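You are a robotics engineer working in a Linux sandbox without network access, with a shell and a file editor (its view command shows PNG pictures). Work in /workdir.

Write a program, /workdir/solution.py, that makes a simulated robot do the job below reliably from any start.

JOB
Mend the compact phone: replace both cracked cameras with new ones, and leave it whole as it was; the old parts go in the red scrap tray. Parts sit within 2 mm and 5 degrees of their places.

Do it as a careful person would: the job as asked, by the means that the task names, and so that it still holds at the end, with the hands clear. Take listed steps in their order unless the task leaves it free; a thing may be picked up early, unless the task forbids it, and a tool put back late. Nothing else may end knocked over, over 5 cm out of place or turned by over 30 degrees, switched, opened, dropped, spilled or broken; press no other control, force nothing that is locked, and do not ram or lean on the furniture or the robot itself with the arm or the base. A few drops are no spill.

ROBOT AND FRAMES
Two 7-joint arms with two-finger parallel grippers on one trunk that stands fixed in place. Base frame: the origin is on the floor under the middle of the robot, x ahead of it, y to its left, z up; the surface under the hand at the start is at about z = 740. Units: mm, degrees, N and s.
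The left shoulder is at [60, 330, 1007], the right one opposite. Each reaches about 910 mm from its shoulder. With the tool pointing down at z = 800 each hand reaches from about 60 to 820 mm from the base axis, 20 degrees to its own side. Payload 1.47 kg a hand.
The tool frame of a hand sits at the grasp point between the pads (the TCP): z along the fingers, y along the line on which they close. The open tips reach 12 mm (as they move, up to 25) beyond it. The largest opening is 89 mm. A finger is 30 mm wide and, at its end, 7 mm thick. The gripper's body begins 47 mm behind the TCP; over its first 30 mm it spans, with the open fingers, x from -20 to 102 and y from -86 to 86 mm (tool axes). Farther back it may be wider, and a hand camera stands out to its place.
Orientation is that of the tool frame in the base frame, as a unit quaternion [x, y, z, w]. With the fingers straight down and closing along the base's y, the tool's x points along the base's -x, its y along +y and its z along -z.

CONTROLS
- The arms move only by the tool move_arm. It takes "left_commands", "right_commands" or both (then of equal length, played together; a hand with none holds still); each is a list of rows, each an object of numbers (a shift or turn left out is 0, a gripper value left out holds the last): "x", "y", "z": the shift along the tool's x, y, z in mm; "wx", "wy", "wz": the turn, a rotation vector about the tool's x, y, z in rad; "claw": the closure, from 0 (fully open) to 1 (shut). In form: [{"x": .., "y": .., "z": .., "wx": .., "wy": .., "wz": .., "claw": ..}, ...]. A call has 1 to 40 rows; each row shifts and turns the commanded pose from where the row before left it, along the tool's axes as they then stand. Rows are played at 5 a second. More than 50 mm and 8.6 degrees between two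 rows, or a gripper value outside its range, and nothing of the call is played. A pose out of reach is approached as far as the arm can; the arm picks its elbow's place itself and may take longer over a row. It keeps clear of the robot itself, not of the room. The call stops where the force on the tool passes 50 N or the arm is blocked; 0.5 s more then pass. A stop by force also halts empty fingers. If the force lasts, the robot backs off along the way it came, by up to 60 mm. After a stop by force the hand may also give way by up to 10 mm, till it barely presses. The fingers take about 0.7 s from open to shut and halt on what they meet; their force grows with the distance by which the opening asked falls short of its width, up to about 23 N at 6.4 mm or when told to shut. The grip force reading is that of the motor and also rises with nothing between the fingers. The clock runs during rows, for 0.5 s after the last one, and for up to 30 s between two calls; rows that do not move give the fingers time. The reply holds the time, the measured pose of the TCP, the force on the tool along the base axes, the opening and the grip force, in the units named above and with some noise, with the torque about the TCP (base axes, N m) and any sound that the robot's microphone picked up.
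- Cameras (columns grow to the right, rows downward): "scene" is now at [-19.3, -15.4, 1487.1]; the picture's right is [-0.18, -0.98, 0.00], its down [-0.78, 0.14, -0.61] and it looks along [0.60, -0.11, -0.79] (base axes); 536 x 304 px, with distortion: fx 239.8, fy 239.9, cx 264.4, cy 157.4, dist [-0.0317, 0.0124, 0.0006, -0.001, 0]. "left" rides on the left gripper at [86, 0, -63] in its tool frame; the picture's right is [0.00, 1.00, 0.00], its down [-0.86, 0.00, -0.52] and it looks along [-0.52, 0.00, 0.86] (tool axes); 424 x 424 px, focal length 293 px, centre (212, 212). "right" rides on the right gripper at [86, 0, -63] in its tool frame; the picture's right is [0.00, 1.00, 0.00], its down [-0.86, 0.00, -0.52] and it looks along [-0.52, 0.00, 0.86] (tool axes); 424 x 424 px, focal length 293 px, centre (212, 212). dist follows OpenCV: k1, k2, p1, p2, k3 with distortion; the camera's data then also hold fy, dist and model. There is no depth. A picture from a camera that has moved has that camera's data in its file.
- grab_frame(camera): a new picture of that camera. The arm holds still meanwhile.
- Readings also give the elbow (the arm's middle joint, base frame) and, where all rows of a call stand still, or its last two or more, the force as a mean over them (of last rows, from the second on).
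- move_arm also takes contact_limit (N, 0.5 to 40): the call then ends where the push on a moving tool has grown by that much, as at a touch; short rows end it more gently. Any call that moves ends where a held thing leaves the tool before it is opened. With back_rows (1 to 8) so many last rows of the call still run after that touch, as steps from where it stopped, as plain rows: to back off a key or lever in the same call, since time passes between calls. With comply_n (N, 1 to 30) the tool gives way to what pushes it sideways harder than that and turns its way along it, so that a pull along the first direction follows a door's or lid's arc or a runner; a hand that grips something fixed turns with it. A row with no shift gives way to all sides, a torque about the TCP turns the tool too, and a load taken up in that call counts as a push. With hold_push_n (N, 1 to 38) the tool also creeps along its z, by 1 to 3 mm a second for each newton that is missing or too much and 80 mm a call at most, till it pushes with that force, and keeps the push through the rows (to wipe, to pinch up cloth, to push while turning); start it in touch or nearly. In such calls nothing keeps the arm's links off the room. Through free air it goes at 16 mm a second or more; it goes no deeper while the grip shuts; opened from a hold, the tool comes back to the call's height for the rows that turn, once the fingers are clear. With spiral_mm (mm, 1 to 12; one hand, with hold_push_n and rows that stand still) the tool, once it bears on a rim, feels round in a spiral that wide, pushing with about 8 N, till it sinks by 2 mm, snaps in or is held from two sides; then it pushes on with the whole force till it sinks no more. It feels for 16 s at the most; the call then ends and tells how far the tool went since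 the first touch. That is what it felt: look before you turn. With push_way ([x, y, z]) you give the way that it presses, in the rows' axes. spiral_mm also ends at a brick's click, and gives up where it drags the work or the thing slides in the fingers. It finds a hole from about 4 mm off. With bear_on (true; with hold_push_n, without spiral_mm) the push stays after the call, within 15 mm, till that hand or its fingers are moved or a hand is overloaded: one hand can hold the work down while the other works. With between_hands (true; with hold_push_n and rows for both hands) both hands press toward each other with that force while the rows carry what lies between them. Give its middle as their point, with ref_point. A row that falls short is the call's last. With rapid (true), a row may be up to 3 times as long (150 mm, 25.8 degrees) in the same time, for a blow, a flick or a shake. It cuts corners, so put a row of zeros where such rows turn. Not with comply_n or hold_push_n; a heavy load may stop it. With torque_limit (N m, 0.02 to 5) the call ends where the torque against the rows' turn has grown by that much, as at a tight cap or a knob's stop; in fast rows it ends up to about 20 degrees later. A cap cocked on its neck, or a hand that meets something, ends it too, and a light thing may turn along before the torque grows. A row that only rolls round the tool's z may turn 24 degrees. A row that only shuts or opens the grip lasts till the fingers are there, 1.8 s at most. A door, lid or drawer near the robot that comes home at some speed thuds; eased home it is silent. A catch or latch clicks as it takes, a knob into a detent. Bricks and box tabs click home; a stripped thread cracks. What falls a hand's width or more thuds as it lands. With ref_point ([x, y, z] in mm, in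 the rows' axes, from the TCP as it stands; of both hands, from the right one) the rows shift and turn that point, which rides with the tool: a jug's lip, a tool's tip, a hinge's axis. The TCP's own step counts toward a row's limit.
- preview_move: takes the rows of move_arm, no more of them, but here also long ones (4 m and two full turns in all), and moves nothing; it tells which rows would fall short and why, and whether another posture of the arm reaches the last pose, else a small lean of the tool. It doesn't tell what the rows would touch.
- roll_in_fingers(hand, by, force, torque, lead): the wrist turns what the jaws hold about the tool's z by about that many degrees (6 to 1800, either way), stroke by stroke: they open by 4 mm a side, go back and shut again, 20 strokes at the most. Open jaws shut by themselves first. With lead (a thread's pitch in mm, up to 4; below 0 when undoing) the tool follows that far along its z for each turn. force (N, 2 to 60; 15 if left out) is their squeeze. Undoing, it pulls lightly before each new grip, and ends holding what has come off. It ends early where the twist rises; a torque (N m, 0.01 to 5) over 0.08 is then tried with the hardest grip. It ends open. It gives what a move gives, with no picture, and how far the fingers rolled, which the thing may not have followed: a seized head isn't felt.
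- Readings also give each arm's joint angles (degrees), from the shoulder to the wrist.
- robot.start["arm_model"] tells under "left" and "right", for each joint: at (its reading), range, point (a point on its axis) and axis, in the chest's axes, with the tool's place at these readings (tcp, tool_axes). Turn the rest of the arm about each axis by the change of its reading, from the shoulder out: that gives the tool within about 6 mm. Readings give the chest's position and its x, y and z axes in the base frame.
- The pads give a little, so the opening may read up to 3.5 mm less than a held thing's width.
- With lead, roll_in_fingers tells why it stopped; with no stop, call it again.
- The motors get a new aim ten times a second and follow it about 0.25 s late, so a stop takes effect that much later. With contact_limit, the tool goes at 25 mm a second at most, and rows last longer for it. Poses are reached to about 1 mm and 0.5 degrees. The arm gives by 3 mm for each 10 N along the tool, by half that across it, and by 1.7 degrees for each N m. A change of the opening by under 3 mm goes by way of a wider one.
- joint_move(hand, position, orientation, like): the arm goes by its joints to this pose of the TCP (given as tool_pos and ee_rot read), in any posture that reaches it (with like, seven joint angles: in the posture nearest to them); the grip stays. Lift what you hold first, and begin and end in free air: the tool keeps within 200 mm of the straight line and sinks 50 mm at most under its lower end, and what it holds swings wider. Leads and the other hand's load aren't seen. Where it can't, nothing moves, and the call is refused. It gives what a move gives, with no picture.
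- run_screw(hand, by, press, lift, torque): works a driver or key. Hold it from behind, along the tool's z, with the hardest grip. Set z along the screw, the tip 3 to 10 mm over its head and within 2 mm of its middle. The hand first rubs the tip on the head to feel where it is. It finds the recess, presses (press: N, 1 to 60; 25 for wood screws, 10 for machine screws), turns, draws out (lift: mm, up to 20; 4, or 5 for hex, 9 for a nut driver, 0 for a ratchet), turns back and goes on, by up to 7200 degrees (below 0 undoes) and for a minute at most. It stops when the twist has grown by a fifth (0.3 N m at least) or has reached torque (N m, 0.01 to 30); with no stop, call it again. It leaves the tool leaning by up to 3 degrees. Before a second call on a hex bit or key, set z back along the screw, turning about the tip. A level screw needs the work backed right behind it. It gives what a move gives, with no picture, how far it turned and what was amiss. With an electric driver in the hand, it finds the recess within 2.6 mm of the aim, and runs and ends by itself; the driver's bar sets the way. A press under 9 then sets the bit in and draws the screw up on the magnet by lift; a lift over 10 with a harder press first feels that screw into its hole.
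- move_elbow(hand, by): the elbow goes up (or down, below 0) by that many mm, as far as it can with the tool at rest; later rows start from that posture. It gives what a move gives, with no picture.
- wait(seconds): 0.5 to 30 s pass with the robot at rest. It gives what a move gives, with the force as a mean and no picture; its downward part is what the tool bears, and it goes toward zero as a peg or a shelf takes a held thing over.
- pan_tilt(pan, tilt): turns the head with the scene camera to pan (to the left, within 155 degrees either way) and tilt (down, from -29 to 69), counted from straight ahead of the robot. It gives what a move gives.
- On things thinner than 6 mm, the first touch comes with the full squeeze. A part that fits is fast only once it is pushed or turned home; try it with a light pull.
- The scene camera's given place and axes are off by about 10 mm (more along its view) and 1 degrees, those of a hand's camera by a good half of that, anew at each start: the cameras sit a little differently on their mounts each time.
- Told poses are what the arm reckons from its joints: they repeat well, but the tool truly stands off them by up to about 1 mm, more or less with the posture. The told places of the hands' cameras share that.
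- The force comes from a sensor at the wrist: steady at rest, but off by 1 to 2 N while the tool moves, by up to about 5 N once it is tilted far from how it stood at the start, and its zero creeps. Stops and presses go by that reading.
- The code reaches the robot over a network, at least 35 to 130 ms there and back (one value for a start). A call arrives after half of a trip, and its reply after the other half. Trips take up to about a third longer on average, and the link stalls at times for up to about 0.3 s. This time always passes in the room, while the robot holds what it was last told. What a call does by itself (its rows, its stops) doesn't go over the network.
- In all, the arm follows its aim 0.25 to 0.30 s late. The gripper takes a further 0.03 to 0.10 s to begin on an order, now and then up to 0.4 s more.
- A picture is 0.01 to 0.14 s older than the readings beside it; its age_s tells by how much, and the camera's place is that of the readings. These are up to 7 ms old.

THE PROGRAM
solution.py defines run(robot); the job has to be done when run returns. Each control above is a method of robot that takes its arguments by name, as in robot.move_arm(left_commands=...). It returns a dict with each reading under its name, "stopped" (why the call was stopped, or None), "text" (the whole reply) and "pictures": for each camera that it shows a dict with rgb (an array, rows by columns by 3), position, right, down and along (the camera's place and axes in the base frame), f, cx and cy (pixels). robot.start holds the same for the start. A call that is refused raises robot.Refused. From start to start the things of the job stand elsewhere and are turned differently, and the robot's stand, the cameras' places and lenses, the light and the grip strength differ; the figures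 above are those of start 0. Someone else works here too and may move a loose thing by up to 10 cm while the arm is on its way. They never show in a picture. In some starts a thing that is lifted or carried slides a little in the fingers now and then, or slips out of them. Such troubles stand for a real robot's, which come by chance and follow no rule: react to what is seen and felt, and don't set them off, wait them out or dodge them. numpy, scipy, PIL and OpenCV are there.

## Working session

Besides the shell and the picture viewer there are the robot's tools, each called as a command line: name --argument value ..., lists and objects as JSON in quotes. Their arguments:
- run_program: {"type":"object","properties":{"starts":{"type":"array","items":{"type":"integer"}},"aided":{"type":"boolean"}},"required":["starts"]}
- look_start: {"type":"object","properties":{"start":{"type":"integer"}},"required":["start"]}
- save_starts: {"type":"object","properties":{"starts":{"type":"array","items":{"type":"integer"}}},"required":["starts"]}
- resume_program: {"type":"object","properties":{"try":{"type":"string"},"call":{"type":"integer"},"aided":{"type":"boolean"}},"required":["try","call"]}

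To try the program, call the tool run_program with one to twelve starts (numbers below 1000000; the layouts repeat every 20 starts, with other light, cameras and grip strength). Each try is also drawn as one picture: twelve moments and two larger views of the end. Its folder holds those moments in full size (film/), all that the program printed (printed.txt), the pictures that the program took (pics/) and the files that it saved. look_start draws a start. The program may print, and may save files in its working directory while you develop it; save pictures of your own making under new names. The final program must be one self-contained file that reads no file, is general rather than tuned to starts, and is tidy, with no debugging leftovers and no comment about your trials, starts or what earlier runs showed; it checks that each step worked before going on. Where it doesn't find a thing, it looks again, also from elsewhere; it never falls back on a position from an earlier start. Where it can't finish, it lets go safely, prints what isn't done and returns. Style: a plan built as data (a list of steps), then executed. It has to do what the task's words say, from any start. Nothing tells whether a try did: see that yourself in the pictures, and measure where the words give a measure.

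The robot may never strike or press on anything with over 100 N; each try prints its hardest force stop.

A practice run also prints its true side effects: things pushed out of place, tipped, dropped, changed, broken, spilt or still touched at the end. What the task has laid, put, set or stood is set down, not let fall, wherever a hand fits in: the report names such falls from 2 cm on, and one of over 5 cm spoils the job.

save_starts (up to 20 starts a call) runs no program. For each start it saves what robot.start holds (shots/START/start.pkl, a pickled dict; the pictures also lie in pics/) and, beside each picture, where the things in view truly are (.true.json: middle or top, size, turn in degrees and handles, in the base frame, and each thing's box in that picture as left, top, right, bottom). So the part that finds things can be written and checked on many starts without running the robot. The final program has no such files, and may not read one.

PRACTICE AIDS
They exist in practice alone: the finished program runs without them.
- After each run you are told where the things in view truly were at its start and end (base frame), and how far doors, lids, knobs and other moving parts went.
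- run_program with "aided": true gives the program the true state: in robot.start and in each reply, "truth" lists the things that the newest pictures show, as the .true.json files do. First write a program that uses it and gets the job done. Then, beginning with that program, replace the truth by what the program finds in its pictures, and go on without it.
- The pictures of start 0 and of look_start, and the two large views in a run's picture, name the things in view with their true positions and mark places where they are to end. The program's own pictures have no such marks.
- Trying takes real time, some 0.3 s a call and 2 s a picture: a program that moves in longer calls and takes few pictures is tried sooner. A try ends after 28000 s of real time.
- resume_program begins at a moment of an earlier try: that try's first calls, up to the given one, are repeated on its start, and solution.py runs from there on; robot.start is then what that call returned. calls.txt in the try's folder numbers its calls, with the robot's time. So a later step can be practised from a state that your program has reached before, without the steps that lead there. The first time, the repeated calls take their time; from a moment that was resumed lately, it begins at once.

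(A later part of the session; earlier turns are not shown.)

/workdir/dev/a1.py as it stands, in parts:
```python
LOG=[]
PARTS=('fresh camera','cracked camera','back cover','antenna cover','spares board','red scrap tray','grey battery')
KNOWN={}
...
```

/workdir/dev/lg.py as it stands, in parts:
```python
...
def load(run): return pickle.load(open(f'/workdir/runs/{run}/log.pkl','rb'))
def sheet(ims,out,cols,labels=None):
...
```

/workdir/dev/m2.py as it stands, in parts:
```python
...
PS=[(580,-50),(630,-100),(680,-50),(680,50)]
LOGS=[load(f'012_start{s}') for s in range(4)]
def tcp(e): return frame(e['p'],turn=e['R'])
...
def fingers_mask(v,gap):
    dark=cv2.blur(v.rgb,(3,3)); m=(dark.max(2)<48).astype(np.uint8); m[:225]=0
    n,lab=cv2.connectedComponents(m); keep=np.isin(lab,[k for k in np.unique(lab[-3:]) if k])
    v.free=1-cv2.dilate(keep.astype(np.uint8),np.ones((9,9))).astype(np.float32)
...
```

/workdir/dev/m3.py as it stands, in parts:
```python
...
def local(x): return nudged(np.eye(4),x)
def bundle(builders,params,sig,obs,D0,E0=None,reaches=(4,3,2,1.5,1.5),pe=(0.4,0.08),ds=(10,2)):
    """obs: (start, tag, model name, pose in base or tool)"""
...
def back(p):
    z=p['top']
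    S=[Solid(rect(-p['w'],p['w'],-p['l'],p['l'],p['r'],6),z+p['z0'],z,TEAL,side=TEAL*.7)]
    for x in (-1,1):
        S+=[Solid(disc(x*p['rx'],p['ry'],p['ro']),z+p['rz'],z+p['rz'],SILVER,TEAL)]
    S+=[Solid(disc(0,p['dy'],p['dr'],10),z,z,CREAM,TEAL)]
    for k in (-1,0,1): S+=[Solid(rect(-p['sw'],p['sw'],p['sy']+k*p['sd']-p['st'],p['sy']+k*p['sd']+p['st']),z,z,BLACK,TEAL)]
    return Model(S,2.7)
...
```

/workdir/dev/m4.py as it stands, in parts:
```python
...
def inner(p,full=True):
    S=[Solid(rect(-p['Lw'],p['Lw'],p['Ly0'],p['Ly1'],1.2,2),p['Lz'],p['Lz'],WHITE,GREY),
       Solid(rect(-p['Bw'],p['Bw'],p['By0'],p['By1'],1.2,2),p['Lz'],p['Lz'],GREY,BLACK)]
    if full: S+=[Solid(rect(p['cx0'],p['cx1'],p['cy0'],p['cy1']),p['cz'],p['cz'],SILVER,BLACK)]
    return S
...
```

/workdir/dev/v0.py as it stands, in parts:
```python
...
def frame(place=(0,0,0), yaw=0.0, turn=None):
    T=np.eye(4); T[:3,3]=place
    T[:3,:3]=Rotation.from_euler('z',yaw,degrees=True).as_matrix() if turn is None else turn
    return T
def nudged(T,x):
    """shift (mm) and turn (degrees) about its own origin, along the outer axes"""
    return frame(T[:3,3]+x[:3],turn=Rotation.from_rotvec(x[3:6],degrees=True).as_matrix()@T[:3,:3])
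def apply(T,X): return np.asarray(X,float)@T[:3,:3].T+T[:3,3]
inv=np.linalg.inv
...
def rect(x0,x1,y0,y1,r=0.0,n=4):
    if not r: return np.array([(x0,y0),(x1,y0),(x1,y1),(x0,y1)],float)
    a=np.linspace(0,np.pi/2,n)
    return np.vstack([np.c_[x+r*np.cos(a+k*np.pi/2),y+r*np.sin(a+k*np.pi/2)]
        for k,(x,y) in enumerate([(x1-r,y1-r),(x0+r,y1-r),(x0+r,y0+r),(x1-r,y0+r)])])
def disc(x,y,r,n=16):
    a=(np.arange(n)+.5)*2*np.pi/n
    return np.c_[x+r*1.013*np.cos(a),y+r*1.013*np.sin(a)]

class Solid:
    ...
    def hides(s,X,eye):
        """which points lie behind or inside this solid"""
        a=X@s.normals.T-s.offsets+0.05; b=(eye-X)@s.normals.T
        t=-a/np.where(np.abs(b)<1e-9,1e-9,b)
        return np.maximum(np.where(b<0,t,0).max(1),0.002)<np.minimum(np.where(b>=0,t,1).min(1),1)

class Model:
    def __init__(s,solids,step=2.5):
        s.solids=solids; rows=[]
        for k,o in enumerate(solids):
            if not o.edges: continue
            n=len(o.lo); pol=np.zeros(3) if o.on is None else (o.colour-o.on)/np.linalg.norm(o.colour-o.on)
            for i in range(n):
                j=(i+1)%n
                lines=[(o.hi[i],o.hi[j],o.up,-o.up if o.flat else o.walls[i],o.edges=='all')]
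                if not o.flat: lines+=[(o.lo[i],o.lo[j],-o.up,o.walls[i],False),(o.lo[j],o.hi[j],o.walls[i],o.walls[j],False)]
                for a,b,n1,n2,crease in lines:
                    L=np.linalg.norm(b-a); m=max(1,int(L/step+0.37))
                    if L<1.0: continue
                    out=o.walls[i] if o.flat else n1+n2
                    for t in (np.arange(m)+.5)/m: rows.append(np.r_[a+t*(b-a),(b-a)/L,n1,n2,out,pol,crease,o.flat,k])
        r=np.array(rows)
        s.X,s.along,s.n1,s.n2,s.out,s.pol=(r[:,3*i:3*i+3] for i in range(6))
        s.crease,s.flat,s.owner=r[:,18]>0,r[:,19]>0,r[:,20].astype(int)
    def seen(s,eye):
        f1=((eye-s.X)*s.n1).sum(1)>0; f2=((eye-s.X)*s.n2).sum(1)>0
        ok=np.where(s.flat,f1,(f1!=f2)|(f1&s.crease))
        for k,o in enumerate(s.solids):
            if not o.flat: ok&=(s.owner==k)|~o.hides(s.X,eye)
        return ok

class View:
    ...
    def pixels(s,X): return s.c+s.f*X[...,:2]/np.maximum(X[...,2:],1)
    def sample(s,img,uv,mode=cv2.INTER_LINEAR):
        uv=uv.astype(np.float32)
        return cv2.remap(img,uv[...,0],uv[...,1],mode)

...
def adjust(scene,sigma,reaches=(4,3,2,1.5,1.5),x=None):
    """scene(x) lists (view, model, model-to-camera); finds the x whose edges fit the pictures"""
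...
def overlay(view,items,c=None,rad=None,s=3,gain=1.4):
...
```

```bash
cd /workdir; cat > dev/arm1.py <<'E'
import pickle
DOWN=np.diag([-1.,1,-1])
def tip(g): return float(np.interp(g,[0,13,20,35,50,60,70,80,89],[24.9,25.3,25.2,24.6,22.9,21.1,18.8,15.7,12.3]))
def hand(p,yaw=0.0): return frame(p,yaw-90)@frame(turn=DOWN)
MOUNT=frame([86,0,-63],turn=Rotation.from_matrix(np.array([[0,1,0],[-.8555,0,-.5178],[-.5178,0,.8555]]).T).as_matrix())
LOG=[]; KNOWN={}
class Arm:
    def __init__(s,robot,side):
        s.robot,s.side,s.reading,s.heard=robot,side,robot.start,[]
        s.aim=s.pose
    def __getitem__(s,k): return np.array(s.reading[s.side+'_'+k],float)
    @property
    def pose(s): return frame(s['tool_pos'],turn=Rotation.from_quat(s['ee_rot']).as_matrix())
    def take(s,r):
        s.reading=r
        for l in r['text'].split('\n'):
            if l.startswith('heard'): s.heard+=l[6:].replace(',',' ').split(); print('   ',l)
            if 'out of reach' in l: print('   ',l[:150])
    def play(s,rows,**kw):
        s.take(s.robot.move_arm(**{s.side+'_commands':rows},**kw)); return s.reading['stopped']
    def move(s,goal,step=40,turn=7,rest=0,gap=None,**kw):
        a=s.aim; d=goal[:3,3]-a[:3,3]; w=Rotation.from_matrix(a[:3,:3].T@goal[:3,:3]).as_rotvec()
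        n=max(1,int(np.ceil(max(np.linalg.norm(d)/step,np.degrees(np.linalg.norm(w))/turn))))
        at=lambda t:frame(a[:3,3]+t*d,turn=a[:3,:3]@Rotation.from_rotvec(t*w).as_matrix())
        rows=[dict(zip(('x','y','z','wx','wy','wz'),map(float,np.r_[at(i/n)[:3,:3].T@d/n,w/n]))) for i in range(n)]+[{}]*rest
        if gap is not None: rows[0]['claw']=1-gap/89
        for i in range(0,len(rows),40):
            if s.play(rows[i:i+40],**kw):
                s.aim=at(np.clip((s['tool_pos']-a[:3,3])@d/max(d@d,1e-6),0,1))
                if 'contact_limit' not in kw: print('   STOP',s.reading['stopped'][:200])
                return False
        s.aim=goal; return True
    def by(s,d,**kw): return s.move(frame(d)@s.aim,**kw)
    def sync(s,goal=None):
        goal=s.aim if goal is None else goal
        s.take(s.robot.joint_move(hand=s.side,position=goal[:3,3].tolist(),orientation=Rotation.from_matrix(goal[:3,:3]).as_quat().tolist(),like=s['joint angles'].tolist())); s.aim=goal
    def gap(s,g): s.play([dict(claw=1-g/89)])
    def snap(s,tag):
        r=s.robot.grab_frame(camera=s.side); T=s.pose
        tr=[o for o in r.get('truth',[])]
        LOG.append(dict(tag=tag,cam=s.side,pic=r['pictures'][s.side],p=T[:3,3],R=T[:3,:3],gap=float(s['finger_gap']),truth=tr,t=s.reading['clock']))
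        for n in {o['name'] for o in tr}: KNOWN[n]=[o for o in tr if o['name']==n]
        return r['pictures'][s.side]
    def look(s,target,yaw,dist,tag,gap=None):
        T=hand([0,0,0],yaw); C=T@MOUNT
        T[:3,3]=np.array(target)-C[:3,2]*dist-C[:3,3]
        s.move(T,rest=2,gap=gap,turn=8.5); return s.snap(tag)
    def show(s,tag): print(tag,'t=%.0f'%s.reading['clock'],s['tool_pos'],'F',s['wrist_force'],'gap',s['finger_gap'])
def run(robot):
    try: job(robot)
    finally: pickle.dump(LOG,open('log.pkl','wb'))
E
cat > dev/a2.py <<'E'
def around(h,c,tag,dist=145):
    for k,yaw in enumerate((0,70,-70,-160)): h.look(c,yaw,dist,tag+str(k),89)
    h.look(c,0,dist,tag+'4')
def pick(h,p,w,opening,yaw=0):
    h.move(hand(p+[0,0,25],yaw),gap=opening); h.sync(); h.move(hand(p,yaw),step=6); h.gap(0); h.play([{}]); h.by([0,0,6],step=1.5); h.by([0,0,16],step=8)
def put(h,p,opening):
    h.move(hand([p[0],p[1],h.aim[2,3]]),step=25); h.move(hand(p+[0,0,6]),step=15); h.by([0,0,-15],step=1.5,contact_limit=2.5); h.gap(opening); h.by([0,0,70])
def job(robot):
    h=Arm(robot,'right'); l=Arm(robot,'left')
    l.move(frame([330,430,1050],turn=DOWN)); h.move(hand([480,-200,980]),rest=1); h.snap('first'); h.sync()
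    P=np.array(KNOWN['back cover'][0]['centre']); P[2]=0
    h.move(hand(P+[-140,180,800]),rest=2)
    for g in (89,72,54,28,14,0): h.gap(g); h.play([{}]); h.snap('fing%d'%g)
    h.by([0,0,60])
    around(h,P+[0,-10,774],'closed',165)
    pick(h,P+[0,-16,789.2],60,72); put(h,P+[-115,80,763],72)
    around(h,P+[-115,96,748],'backmat',170)
    around(h,P+[0,-30,772],'ant')
    pick(h,P+[0,-41,792],46,54); put(h,P+[-175,-10,765],58)
    around(h,P+[0,-35,770],'old')
    for k,dx in enumerate((-13,13)):
        pick(h,P+[dx,-52,794],13,19)
        h.move(hand(P+[-100+dx*2,-60,812]),step=25,rest=1); h.snap('oldheld%d'%k)
        put(h,P+[-100+dx*2,-60,767],24)
    around(h,P+[-100,-60,744],'oldmat',130)
    around(h,P+[0,-35,770],'empty')
    h.look(P+[-40,-200,755],0,300,'wide')
    F=KNOWN['fresh camera'][0]; yaw=F['yaw']+90
    c=np.array(F['centre'])+frame(yaw=yaw)[:3,:3]@[0,-4.5,0]
    around(h,c,'fresh',125)
    c[2]=778.0
    h.move(hand(c+[0,0,25],yaw),gap=28); h.sync(); h.move(hand(c,yaw),step=6,rest=1); h.snap('freshat'); h.gap(0); h.play([{}]); h.snap('freshgrip'); h.by([0,0,10],step=3,rest=1); h.snap('freshup')
    h.by([0,0,25]); h.move(hand(P+[-13,-52,812]),step=25); h.sync(); h.move(hand(P+[-13,-52,800]),step=4,rest=1); h.snap('freshover')
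    h.by([0,0,-10],step=.7,contact_limit=2); h.show('touch'); h.snap('freshin'); h.gap(19); h.by([0,0,12]); h.gap(0); h.by([0,0,-12],step=.7,contact_limit=3); h.show('press'); h.by([0,0,-1.5],step=.7); h.show('push'); h.by([0,0,40])
    around(h,P+[0,-40,770],'fitted',135)
E
(cat dev/v0.py; echo "np.set_printoptions(suppress=True,precision=2,linewidth=200)"; cat dev/arm1.py dev/a2.py) > solution.py
```

```text
(no output)
```

run_program --starts '[12,14,15]' --aided true

```text
start 12: the program ran to its end; ended at 251 s after 180 calls; force stops 0; side effects: none; picture: runs/014_start12/film.png
truly, at the start (base frame, mm): fresh camera middle [486.0, -322.0, 755.0], turned -81.0 degrees; fresh camera middle [536.0, -315.0, 755.0], turned -81.0 degrees; back cover middle [580.0, -100.0, 771.0], turned -90.0 degrees; cracked camera middle [567.0, -147.0, 771.0], turned -90.0 degrees; cracked camera middle [593.0, -147.0, 771.0], turned -90.0 degrees; mend scrap top [630.0, 135.0, 744.0], turned -90.0 degrees; red scrap tray middle [630.0, 135.0, 750.0], turned -90.0 degrees; spares board middle [512.0, -323.0, 745.0], turned -81.0 degrees; screen window middle [570.0, 378.0, 752.0], turned -90.0 degrees; front cover middle [488.0, 410.0, 749.0], turned -90.0 degrees; fascia parts board middle [560.0, 410.0, 745.0], turned -90.0 degrees
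truly, at the end (base frame, mm): grey battery middle [580.0, -92.0, 769.0], turned -90.0 degrees; fresh camera middle [567.0, -147.0, 771.0], turned -90.0 degrees; fresh camera middle [536.0, -315.0, 755.0], turned -81.0 degrees; antenna cover middle [404.0, -110.0, 742.0], turned -90.0 degrees; back cover middle [465.0, -4.0, 745.0], turned -90.0 degrees; cracked camera middle [453.0, -155.0, 744.0], turned -90.0 degrees; cracked camera middle [506.0, -156.0, 744.0], turned -90.0 degrees; mend scrap top [630.0, 135.0, 744.0], turned -90.0 degrees; spares board middle [512.0, -323.0, 745.0], turned -81.0 degrees; compact phone leaflet middle [870.0, -188.0, 873.0], turned -80.0 degrees; red scrap tray middle [630.0, 135.0, 750.0], turned -90.0 degrees; front cover middle [488.0, 410.0, 749.0], turned -90.0 degrees; number keypad middle [570.0, 446.0, 754.0], turned -90.0 degrees; screen window middle [570.0, 378.0, 752.0], turned -90.0 degrees; fascia parts board middle [560.0, 410.0, 745.0], turned -90.0 degrees; back shell middle [475.0, 615.0, 745.0], turned -90.0 degrees
    heard: pop
    heard: pop
    heard: pop
    heard: snap
    heard: pop
    heard: pop
    heard: snap
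    heard: pop
touch t=226 [ 566.9 -151.7  793.6] F [0.1 0.1 0.4] gap 13.3
    heard: snap
press t=232 [ 567.2 -151.8  799.3] F [-0.2 -0.2  0.8] gap 0.0
push t=233 [ 567.3 -151.8  799.2] F [-0.4 -0.4  2.8] gap 0.0

start 14: the program ran to its end; ended at 247 s after 180 calls; force stops 0; side effects: none; picture: runs/014_start14/film.png
truly, at the start (base frame, mm): fresh camera middle [611.0, -339.0, 755.0], turned -83.0 degrees; fresh camera middle [660.0, -332.0, 755.0], turned -83.0 degrees; back cover middle [580.0, -150.0, 771.0], turned -90.0 degrees; mend scrap top [630.0, 85.0, 744.0], turned -90.0 degrees; red scrap tray middle [630.0, 85.0, 750.0], turned -90.0 degrees; spares board middle [636.0, -340.0, 745.0], turned -83.0 degrees
truly, at the end (base frame, mm): grey battery middle [580.0, -142.0, 769.0], turned -90.0 degrees; fresh camera middle [567.0, -197.0, 771.0], turned -90.0 degrees; fresh camera middle [660.0, -332.0, 755.0], turned -83.0 degrees; antenna cover middle [405.0, -160.0, 742.0], turned -90.0 degrees; back cover middle [465.0, -55.0, 745.0], turned -90.0 degrees; cracked camera middle [505.0, -206.0, 744.0], turned -90.0 degrees; mend scrap top [630.0, 85.0, 744.0], turned -90.0 degrees; spares board middle [636.0, -340.0, 745.0], turned -83.0 degrees; compact phone leaflet middle [872.0, -170.0, 873.0], turned -82.0 degrees; red scrap tray middle [630.0, 85.0, 750.0], turned -90.0 degrees; front cover middle [488.0, 360.0, 749.0], turned -90.0 degrees; back shell middle [475.0, 565.0, 745.0], turned -90.0 degrees; number keypad middle [570.0, 396.0, 754.0], turned -90.0 degrees; fascia parts board middle [560.0, 360.0, 745.0], turned -90.0 degrees; screen window middle [570.0, 328.0, 752.0], turned -90.0 degrees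; small screen middle [645.0, 388.0, 753.0], turned -90.0 degrees
    heard: pop
    heard: pop
    heard: pop
    heard: snap
    heard: pop
    heard: pop
    heard: snap
    heard: pop
touch t=222 [ 567.  -201.8  794. ] F [ 0.2 -0.4  0.5] gap 13.3
    heard: snap
press t=228 [ 567.1 -202.1  799.6] F [ 0.1 -0.1  0.1] gap 0.0
push t=229 [ 567.2 -202.1  799.5] F [-0.3 -0.3  2.3] gap 0.0

start 15: the program ran to its end; ended at 248 s after 180 calls; force stops 0; side effects: none; picture: runs/014_start15/film.png
truly, at the start (base frame, mm): fresh camera middle [623.0, -371.0, 755.0], turned -106.0 degrees; fresh camera middle [671.0, -385.0, 755.0], turned -106.0 degrees; back cover middle [630.0, -150.0, 771.0], turned -90.0 degrees; mend scrap top [680.0, 85.0, 744.0], turned -90.0 degrees; spares board middle [646.0, -383.0, 745.0], turned -106.0 degrees; red scrap tray middle [680.0, 85.0, 750.0], turned -90.0 degrees; front cover middle [538.0, 360.0, 749.0], turned -90.0 degrees; screen window middle [620.0, 328.0, 752.0], turned -90.0 degrees; fascia parts board middle [610.0, 360.0, 745.0], turned -90.0 degrees; call keypad middle [695.0, 318.0, 754.0], turned -90.0 degrees; number keypad middle [620.0, 396.0, 754.0], turned -90.0 degrees
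truly, at the end (base frame, mm): grey battery middle [630.0, -142.0, 769.0], turned -90.0 degrees; fresh camera middle [617.0, -197.0, 771.0], turned -90.0 degrees; fresh camera middle [671.0, -385.0, 755.0], turned -106.0 degrees; antenna cover middle [455.0, -159.0, 742.0], turned -90.0 degrees; back cover middle [515.0, -54.0, 745.0], turned -90.0 degrees; cracked camera middle [504.0, -206.0, 744.0], turned -90.0 degrees; cracked camera middle [556.0, -206.0, 744.0], turned -90.0 degrees; mend scrap top [680.0, 85.0, 744.0], turned -90.0 degrees; spares board middle [646.0, -383.0, 745.0], turned -106.0 degrees; red scrap tray middle [680.0, 85.0, 750.0], turned -90.0 degrees; compact phone leaflet middle [964.0, -92.0, 873.0], turned -88.0 degrees; front cover middle [538.0, 360.0, 749.0], turned -90.0 degrees; back shell middle [525.0, 565.0, 745.0], turned -90.0 degrees; number keypad middle [620.0, 396.0, 754.0], turned -90.0 degrees; fascia parts board middle [610.0, 360.0, 745.0], turned -90.0 degrees; screen window middle [620.0, 328.0, 752.0], turned -90.0 degrees
    right hand out of reach, approached as far as the arm can: row 8 (row 8: joint 7 at its end (1 is at the shoulder); short by 7.0 mm and 3.0 degrees)
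    heard: pop
    heard: pop
    heard: pop
    heard: snap
    heard: pop
    heard: pop
touch t=224 [ 616.8 -201.8  793.8] F [0.  0.2 0.9] gap 12.8
    heard: snap
press t=230 [ 616.7 -202.4  799.5] F [0.1 0.  0.6] gap 0.0
push t=231 [ 616.7 -202.4  799.4] F [-0.3 -0.2  2.5] gap 0.0
```

```bash
cd /workdir/dev; python3 - <<'E'
s=open('v0.py').read()
s=s.replace("def __init__(s,solids,step=2.5):\n        s.solids=solids; rows=[]","def __init__(s,solids,step=2.5,merged=False):\n        s.solids=solids; s.merged=merged; rows=[]")
s=s.replace("ok&=(s.owner==k)|~o.hides(s.X,eye)","ok&=(s.owner==k)|~o.hides(eye+(s.X+0.1*s.out-eye)*2 if s.merged else s.X,eye)")
open('v0.py','w').write(s)
E
cat > m5.py <<'E'
import m2, m3
from m4 import *
RUNS=['014_start12','014_start14','014_start15','012_start0','012_start1','012_start2','012_start3']
LOGS[:]=[load(r) for r in RUNS[:3]]+LOGS; PS[:]=[(580,-100),(580,-150),(630,-150)]+PS
def tip(g): return float(np.interp(g,[0,13,20,35,50,60,70,80,89],[24.9,25.3,25.2,24.6,22.9,21.1,18.8,15.7,12.3]))
MT=[]
for L in LOGS:
    M=[inv(tcp(e))@View(e['pic']).told for e in L if e['cam']=='right']
    MT.append(frame(np.median([m[:3,3] for m in M],0),turn=Rotation.from_matrix([m[:3,:3] for m in M]).mean().as_matrix()))
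def fingers(p,g,key):
    t=tip(g)+p.get('t%d'%key,0); S=[]; h=g/2+p['fo']; LIGHT=np.array([110,130,120.])
    for k in (-1,1):
        r=lambda x,a,b:rect(-x,x,*sorted((k*(h+a),k*(h+b))))
        S+=[Solid(r(p['px'],0,p['pt']),t-30,t-p['pz'],BLACK,LIGHT),Solid(r(15,p['pt'],p['bt']),t-30,t,BLACK,LIGHT),
            Solid(r(p['tx'],p['bt'],p['tt']),t-30,t-p['tz'],BLACK,LIGHT),Solid(r(20,-3,60),t-70,t-25,BLACK,edges=None)]
    return Model(S,2.3,True)
PF=dict(fo=0,px=14,pt=2,pz=1,bt=7,tx=12,tt=14,tz=15,t89=0,t72=0,t54=0,t28=0,t14=0)
def sweep(v,m,T0,shifts,d=2.0):
    ok=m.seen(inv(T0)[:3,3]); X=apply(T0,m.X[ok]); out=apply(T0,m.X[ok]+0.1*m.out[ok]); al=apply(T0,m.X[ok]+0.1*m.along[ok])
    uv=v.pixels(X); t=v.pixels(al)-uv; t/=np.linalg.norm(t,axis=1)[:,None]; n=np.c_[t[:,1],-t[:,0]]; n*=np.sign(((v.pixels(out)-uv)*n).sum(1))[:,None]
    g=np.log(cv2.GaussianBlur(v.rgb.mean(2),(0,0),1)+10)
    UV=v.pixels(X[None]+shifts[:,None])
    return np.clip(v.sample(g,UV+d*n)-v.sample(g,UV-d*n),-.5,.5).mean(1)
if __name__=='__main__':
    p,D=pickle.load(open('/tmp/b2.pkl','rb')); p.update(PF)
    G=np.stack(np.meshgrid(*[np.arange(-14,14.1,1.)]*2,np.arange(-15,15.1,3),indexing='ij'),-1).reshape(-1,3)
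    D3=[]
    for s in range(7):
        sc=0
        for t in (('fing89','fing54') if s<3 else ('fing89','fing50')):
            e=get(LOGS[s],t); sc=sc+sweep(View(e['pic']),fingers(p,e['gap'],0),inv(MT[s]),G)
        print(s,-G[sc.argmax()],sc.max().round(2),D[s-3] if s>2 else '')
        if s<3: D3.append(np.r_[-G[sc.argmax()],0,0,0])
    D=np.vstack([D3,D])
    obs=[(s,'closed%d'%k,'back',frame([*PS[s],0])) for s in range(3) for k in range(5)]
    obs+=[(s,t,'back',frame([*PS[s],0])) for s in range(3,7) for t in ('cal1','cal2','cal3','back_hover')]
    p,D,sc=bundle(dict(back=back),p,dict(top=.01),obs,D,reaches=(7,6,5,4,3,2,1.5))
    pickle.dump((p,D),open('/tmp/b3.pkl','wb'))
    sheet([overlay(v,[(m,T)],rad=160,s=1.7) for v,m,T in sc[1:4]],'/tmp/s.png',3)
E
time python3 m5.py
```

```text
0 [-0. -0. -3.] 0.85 
1 [-2.  3. 12.] 0.76 
2 [ 2.  1. -6.] 0.84 
3 [-2. -0. -6.] 0.82 [-2.82  1.34 -8.93  0.34  0.29 -0.95]
4 [ 5.  3. -6.] 0.82 [ 6.62  2.89 -9.24 -0.29 -0.43 -0.35]
5 [-0. -3. -3.] 0.91 [-0.02 -1.81 -5.65  0.46  0.11 -0.44]
6 [-0.  4. -0.] 0.89 [ 0.62  5.54 -1.16  0.41  0.01 -0.07]
q 0.921 {'top': '774.00~0.01'}
[[ 0.99  1.43 -4.5   0.22 -0.01  0.65]
 [-2.49  3.01  9.98 -0.03  0.38  0.1 ]
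 [ 1.57  0.84 -7.93 -0.37 -0.11 -0.9 ]
 [-2.97  1.44 -8.9   0.35  0.33 -0.94]
 [ 6.57  2.96 -9.12 -0.29 -0.44 -0.36]
 [-0.1  -1.64 -5.63  0.46  0.15 -0.42]
 [ 0.59  5.51 -1.15  0.41  0.08 -0.04]]
pose err rms [0.5  0.44 0.17 0.04 0.05 0.02]
real	0m8.314s
user	0m7.901s
sys	0m1.142s
```

View /tmp/s.png

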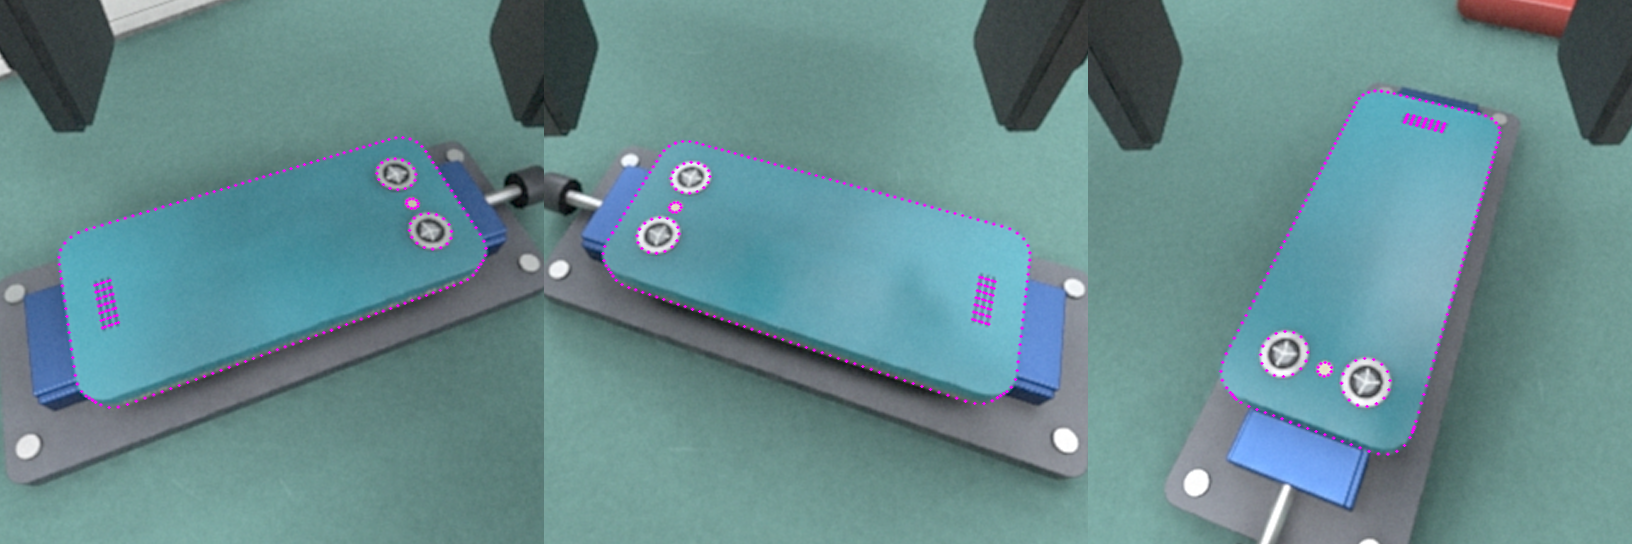

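```bash
cd /workdir/dev; python3 - <<'E'
s=open('v0.py').read()
s=s.replace("if not o.flat: lines+=","if not o.flat and o.edges!='top': lines+=")
open('v0.py','w').write(s)
E
sed -i "s/z,TEAL,side=TEAL\*.7)\]/z,TEAL,edges='top')]/" m3.py
cat > m6.py <<'E'
from m5 import *
def module(p):
    S=[Solid(rect(-6.5,6.5,-6.5,6.5),0,p['mh'],SILVER,edges='all'),Solid(disc(0,0,p['mr'],12),p['mh'],p['mt'],BLACK*.8,SILVER),
       Solid(rect(-p['fw'],p['fw'],6.5,p['f1']),p['fz'],p['fz'],ORANGE),Solid(rect(-p['pw'],p['pw'],p['f1'],p['p1']),p['pz0'],p['pz1'],BLACK)]
    return Model(S,2.1)
PM=dict(mh=4,mr=4.4,mt=9,fw=3.2,f1=10.5,fz=2,pw=4.7,p1=16,pz0=1.2,pz1=2.4)
def bundle2(B,params,sig,obs,D0,reaches,F0=None):
    names=list(sig); keys=sorted({(o[0],o[1]) for o in obs}); free=sorted({o[4] for o in obs if len(o)>4}); views={}
    for s,t in keys:
        v=views[s,t]=View(get(LOGS[s],t)['pic'])
        if not t.startswith('fing'): fingers_mask(v,0)
    @functools.lru_cache(2000)
    def mod(name,vals): return B[name]({**params,**dict(zip(names,vals))})
    used={}
    class Spy(dict):
        def __getitem__(s,k): s.u.add(k); return dict.__getitem__(s,k)
        def get(s,k,d=0): s.u.add(k); return dict.get(s,k,d)
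    for nm in B: sp=Spy(params); sp.u=set(); B[nm](sp); used[nm]=sp.u
    n=len(names); ns=len(LOGS); nk=n+6*ns+6*len(keys)
    @functools.lru_cache(9000)
    def cam(k,a,b): return inv(local(np.array(b))@frame(-views[k].told[:3,3])@views[k].told@local(np.array(a)))@frame(-views[k].told[:3,3])
    def scene(x):
        out=[]; vals={nm:tuple(params[k]+(x[i] if k in used[nm] else 0) for i,k in enumerate(names)) for nm in B}
        for s,t,name,T,*f in obs:
            j=n+6*ns+6*keys.index((s,t))
            if f: i=nk+6*free.index(f[0]); T=nudged(T,x[i:i+6])
            C=inv(MT[s]@local(x[n+6*s:n+6*s+6])) if name.startswith('f') and name[1].isdigit() else cam((s,t),tuple(x[n+6*s:n+6*s+6]),tuple(x[j:j+6]))
            out.append((views[s,t],mod(name,vals[name]),C@T))
        return out
    x0=np.r_[np.zeros(n),np.ravel(D0),np.zeros(6*len(keys)+6*len(free))]
    fs=sum([[.5,.5,.5,.1,.1,.1] if f[0]=='tool' else [1,1,.05,.3,.3,1] for f in free],[])
    x,q,info=adjust(scene,np.r_[[sig[k] for k in names],([10]*3+[2]*3)*ns,([.5,.5,.3,.06,.06,.06])*len(keys),fs],reaches,x0)
    sd=np.sqrt(np.diag(inv(info['H'])))
    print('q',round(q,3),' '.join('%s=%.2f~%.2f'%(k,params[k]+x[i],sd[i]) for i,k in enumerate(names)))
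    D=x[n:n+6*ns].reshape(-1,6); E=x[n+6*ns:nk].reshape(-1,6); print(D); print('pose err rms',np.sqrt((E**2).mean(0)))
    for i,f in enumerate(free): print(f,x[nk+6*i:nk+6*i+6])
    return {**params,**{k:params[k]+x[i] for i,k in enumerate(names)}},D,scene(x)
def fitted(p):
    S=inner(p)
    for o in module(p).solids:
        pass
    return S
if __name__=='__main__':
    p,D=pickle.load(open('/tmp/b3.pkl','rb')); p.update(PM); p['z0']=-8
    B=dict(back=back,ant=ant,opened=opened,empty=empty,module=module)
    obs=[]
    for s in range(3):
        P=frame([*PS[s],0])
        for k in range(4):
            obs+=[(s,'closed%d'%k,'back',P),(s,'ant%d'%k,'ant',P),(s,'empty%d'%k,'empty',P),(s,'fitted%d'%k,'opened',P),(s,'fitted%d'%k,'module',P@frame([-13,-52,766]),('in',s))]
            e=get(LOGS[s],'wide'); F=[o for o in e['truth'] if o['name']=='fresh camera'][0]
            T=frame([*F['centre'][:2],751],F['yaw']+90)@frame([0,-4.5,0])
            obs+=[(s,'fresh%d'%k,'module',T,('post',s))]
        for g in (89,72,54,28):
            B['f%d'%g]=lambda p,g=g,gap=get(LOGS[s],'fing%d'%g)['gap']:fingers(p,g-(.2 if g==89 else 0),g)
            obs+=[(s,'fing%d'%g,'f%d'%g,np.eye(4),('tool',s))]
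        print([get(LOGS[s],'fing%d'%g)['gap'] for g in (89,72,54,28)])
    sig={k:1.5 for k in list(PA)+['ry','ro','rz','dy','sy']+list(PM)+list(PF) if k not in('ay0','ay1','t14')}
    p,D,sc=bundle2(B,p,sig,obs,D,(3,3,2,2,1.5,1.5))
    pickle.dump((p,D),open('/tmp/b4.pkl','wb'))
    ims=[overlay(v,[(m,T)],rad=40,s=5) for (v,m,T),o in zip(sc,obs) if o[2]=='module' and o[0]==0]
    ims+=[overlay(v,[(m,T)],c=v.pixels(apply(T,[5,-int(o[2][1:])/2,15])),rad=50,s=4,gain=2) for (v,m,T),o in zip(sc,obs) if o[2][1].isdigit() and o[0]==0]
    sheet(ims,'/tmp/s.png',4)
E
time python3 m6.py
```

```text
[88.9, 72.1, 53.9, 28.0]
[88.7, 71.9, 53.9, 28.1]
[88.8, 72.0, 54.0, 28.1]
q 0.909 az=771.72~0.08 bw=1.22~0.02 by0=-59.95~0.12 by1=-45.50~0.12 lx0=3.81~0.08 lx1=19.32~0.03 lw=2.43~0.03 ly0=-43.86~0.12 ly1=-25.35~0.09 qx0=-19.29~0.04 qx1=-0.78~0.03 qy0=-43.85~0.09 qy1=-25.36~0.09 Lw=16.03~0.02 Ly0=-11.80~0.09 Ly1=39.18~0.10 Lz=770.89~0.07 Bw=23.15~0.02 By0=-17.58~0.09 By1=44.87~0.11 cx0=6.92~0.03 cx1=20.17~0.03 cy0=-32.70~0.09 cy1=-22.49~0.09 cz=768.13~0.08 gw=4.23~0.03 gy0=-42.05~0.09 gy1=-36.73~0.09 gz=766.82~0.09 ry=-52.09~0.04 ro=7.13~0.02 rz=1.51~0.06 dy=-52.14~0.05 sy=55.70~0.02 mh=4.21~0.07 mr=4.29~0.02 mt=8.12~0.09 fw=3.05~0.03 f1=10.60~0.03 fz=2.18~0.08 pw=4.47~0.03 p1=16.07~0.04 pz0=0.89~0.11 pz1=2.36~0.11 fo=0.01~0.03 px=15.13~0.13 pt=2.00~1.50 pz=-0.85~0.14 bt=7.01~0.06 tx=11.89~0.72 tt=12.06~0.29 tz=14.05~0.69 t89=-2.42~0.30 t72=-2.24~0.30 t54=-2.21~0.30 t28=-2.17~0.30
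[[ 0.98  1.05 -4.31  0.17  0.02  0.68]
 [-2.23  3.09 10.19  0.01  0.33  0.1 ]
 [ 1.76  0.53 -7.9  -0.4  -0.21 -0.91]
 [ 0.    0.    0.    0.    0.    0.  ]
 [ 0.    0.    0.    0.    0.    0.  ]
 [ 0.    0.    0.    0.    0.    0.  ]
 [ 0.    0.    0.    0.    0.    0.  ]]
pose err rms [0.55 0.4  0.15 0.01 0.02 0.01]
('in', 0) [-0.07 -0.68  0.02 -0.08  0.06  0.21]
('in', 1) [-0.06 -0.74  0.01 -0.06  0.04  0.25]
('in', 2) [-0.14 -0.74  0.01  0.   -0.    0.02]
('post', 0) [ 0.87 -1.1  -0.01  0.07 -0.02 -0.28]
('post', 1) [-0.09 -1.13  0.    0.09 -0.01  0.4 ]
('post', 2) [-1.23 -0.76  0.    0.04 -0.12  0.54]
('tool', 0) [ 0.14  0.09 -0.32 -0.04 -0.03  0.01]
('tool', 1) [ 0.53 -0.02 -0.12 -0.03 -0.01 -0.03]
('tool', 2) [ 1.23 -0.66 -0.56  0.   -0.02 -0.03]
real	0m32.471s
user	0m34.189s
sys	0m1.756s
```

View /tmp/s.png

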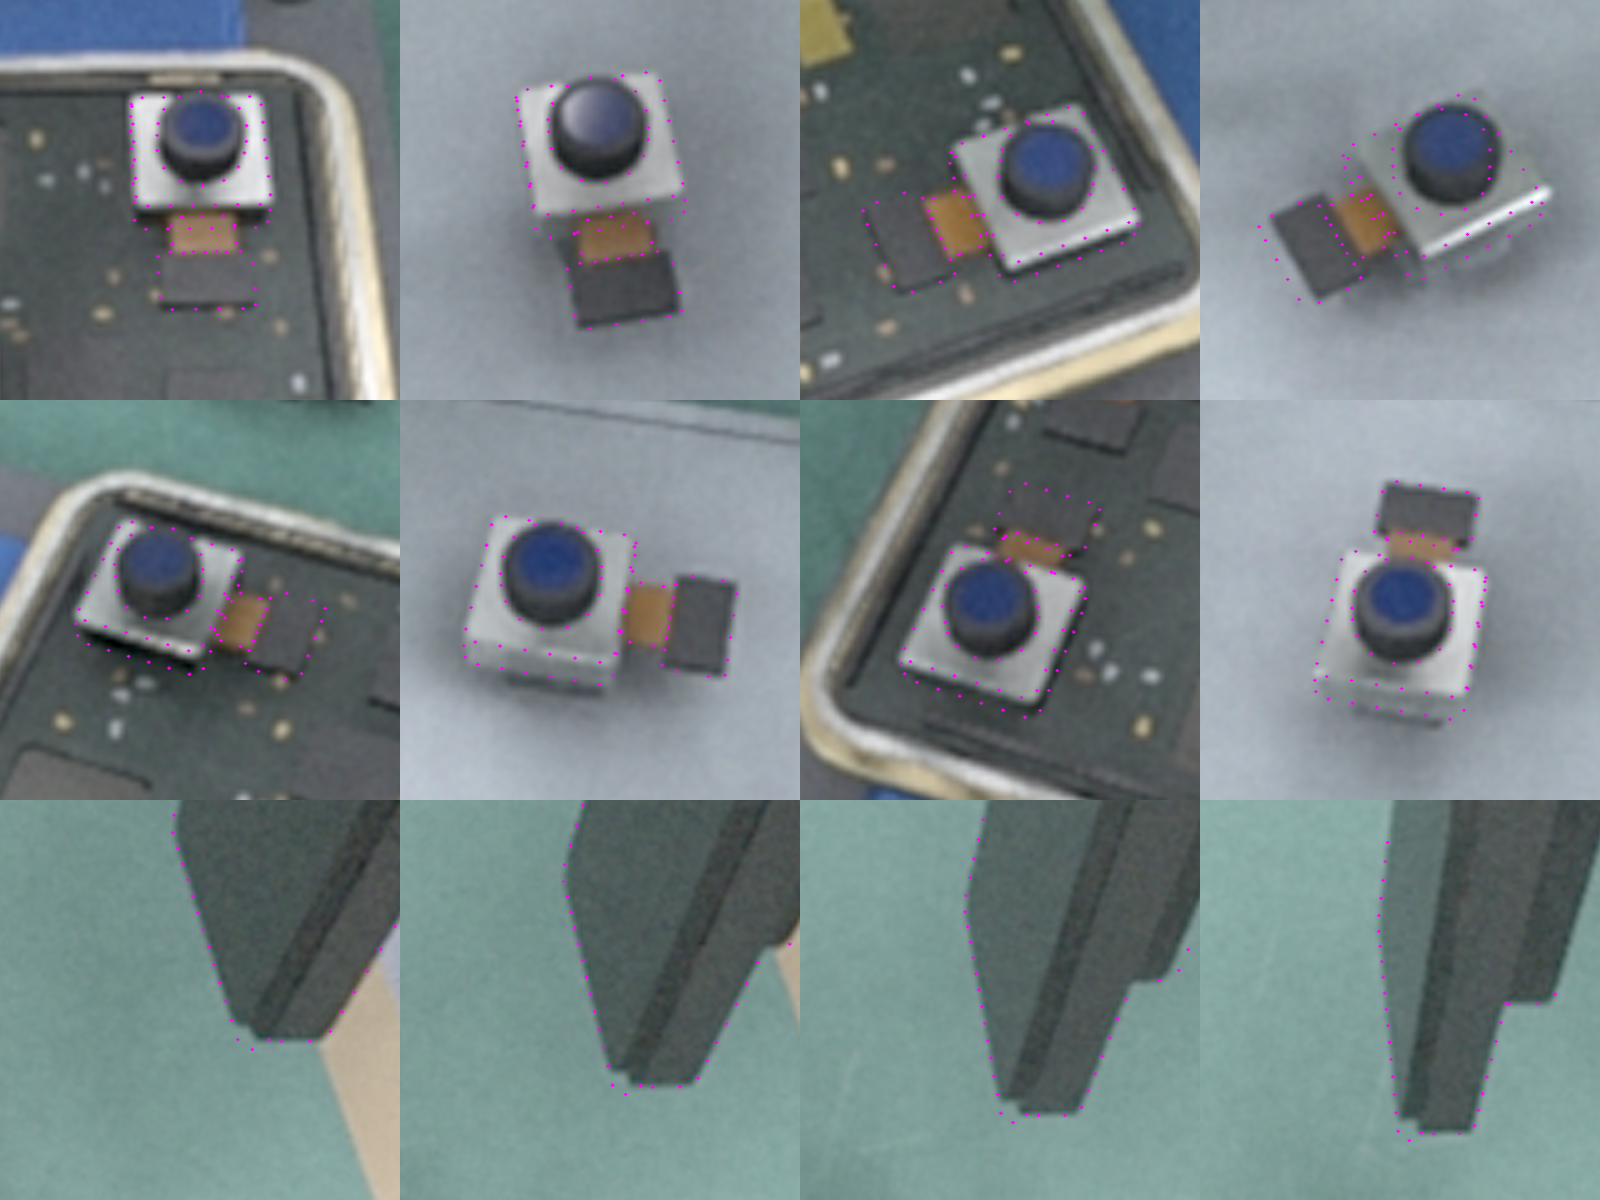

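```bash
cd /workdir/dev; python3 - <<'E'
from m6 import *
st=pickle.load(open('../shots/0/start.pkl','rb'))
for h in ('right','left'):
    m=st['arm_model'][h]; print(h,[ (j['range']) for j in m['joints']] if 'joints' in m else m.keys())
print(st.keys())
p,D=pickle.load(open('/tmp/b4.pkl','rb'))
B=dict(opened=opened,module=module,back=back)
obs=[]
for s in range(3):
    P=frame([*PS[s],0])
    for k in range(4):
        obs+=[(s,'old%d'%k,'opened',P)]+[(s,'old%d'%k,'module',P@frame([x,-52.5,766]),('in',s,x)) for x in (-13,13)]
        obs+=[(s,'closed%d'%k,'back',P)]
    for g in (89,72,54,28):
        def fing(p,g=g-(.2 if g==89 else 0)):
            t=tip(g)+p['t']; S=[]; h=g/2; LIGHT=np.array([110,130,120.])
            for k in (-1,1):
                r=lambda x0,x1,a,b:rect(x0,x1,*sorted((k*(h+a),k*(h+b))))
                S+=[Solid(r(p['p0'],p['p1x'],0,2),t-30,t-p['pz'],BLACK,LIGHT),Solid(r(-14,p['bx'],2,7),t-30,t,BLACK,LIGHT),
                    Solid(r(-12,p['tx'],7,p['tt']),t-30,t-p['tz'],BLACK,LIGHT),Solid(r(-20,20,-3,60),t-70,t-25,BLACK,edges=None)]
            return Model(S,2.3,True)
        B['f%d'%g]=fing
        obs+=[(s,'fing%d'%g,'f%d'%g,np.eye(4),('tool',s))]
p.update(t=-1.5,p0=-14.5,p1x=14,pz=0,bx=15)
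p,D,sc=bundle2(B,p,dict(t=1,p0=1,p1x=1,pz=1,bx=1,tx=1,tt=1,tz=1),obs,D,(3,2,2,1.5,1.5))
ims=[overlay(v,[(m,T)],c=v.pixels(apply(T,[5,-int(o[2][1:])/2,15])),rad=50,s=4,gain=2) for (v,m,T),o in zip(sc,obs) if o[2][1].isdigit() and o[0]==1]
ims+=[overlay(v,[(m,T)],rad=40,s=5,gain=2) for (v,m,T),o in zip(sc,obs) if o[2]=='module' and o[0]==0][::2]
sheet(ims,'/tmp/s.png',4)
E
```

```text
right dict_keys(['at', 'range', 'point', 'axis', 'slides', 'tcp', 'tool_axes'])
left dict_keys(['at', 'range', 'point', 'axis', 'slides', 'tcp', 'tool_axes'])
dict_keys(['stopped', 'text', 'clock', 'left_tool_pos', 'left_ee_rot', 'left_wrist_force', 'left_wrist_torque', 'left_finger_gap', 'left_finger_force', 'left_joint angles', 'left_elbow', 'right_tool_pos', 'right_ee_rot', 'right_wrist_force', 'right_wrist_torque', 'right_finger_gap', 'right_finger_force', 'right_joint angles', 'right_elbow', 'chest position', 'chest axes', 'head pan, tilt', 'pictures', 'arm_model'])
q 0.88 t=-2.63~0.29 p0=-14.29~0.27 p1x=13.42~0.27 pz=-0.81~0.06 bx=15.86~0.26 tx=8.70~0.35 tt=13.36~0.15 tz=9.87~0.24
[[ 1.1   1.24 -4.41  0.22 -0.01  0.66]
 [-2.23  3.02 10.13 -0.01  0.32  0.1 ]
 [ 1.82  0.71 -7.9  -0.37 -0.21 -0.92]
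 [ 0.    0.    0.    0.    0.    0.  ]
 [ 0.    0.    0.    0.    0.    0.  ]
 [ 0.    0.    0.    0.    0.    0.  ]
 [ 0.    0.    0.    0.    0.    0.  ]]
pose err rms [0.55 0.41 0.12 0.01 0.02 0.01]
('in', 0, -13) [ 0.02 -0.21  0.01  0.01 -0.03  0.13]
('in', 0, 13) [ 0.06 -0.16  0.   -0.08  0.01  0.14]
('in', 1, -13) [-0.01 -0.19  0.    0.03  0.02  0.23]
('in', 1, 13) [ 0.08 -0.23 -0.01 -0.03  0.01  0.16]
('in', 2, -13) [-0.12 -0.28  0.01  0.06 -0.03  0.08]
('in', 2, 13) [ 0.06 -0.3   0.    0.02 -0.02  0.2 ]
('tool', 0) [-0.74  0.15 -0.11 -0.04 -0.01  0.01]
('tool', 1) [-0.23 -0.01  0.13 -0.02  0.01 -0.03]
('tool', 2) [ 0.3  -0.59 -0.3   0.   -0.   -0.02]
```

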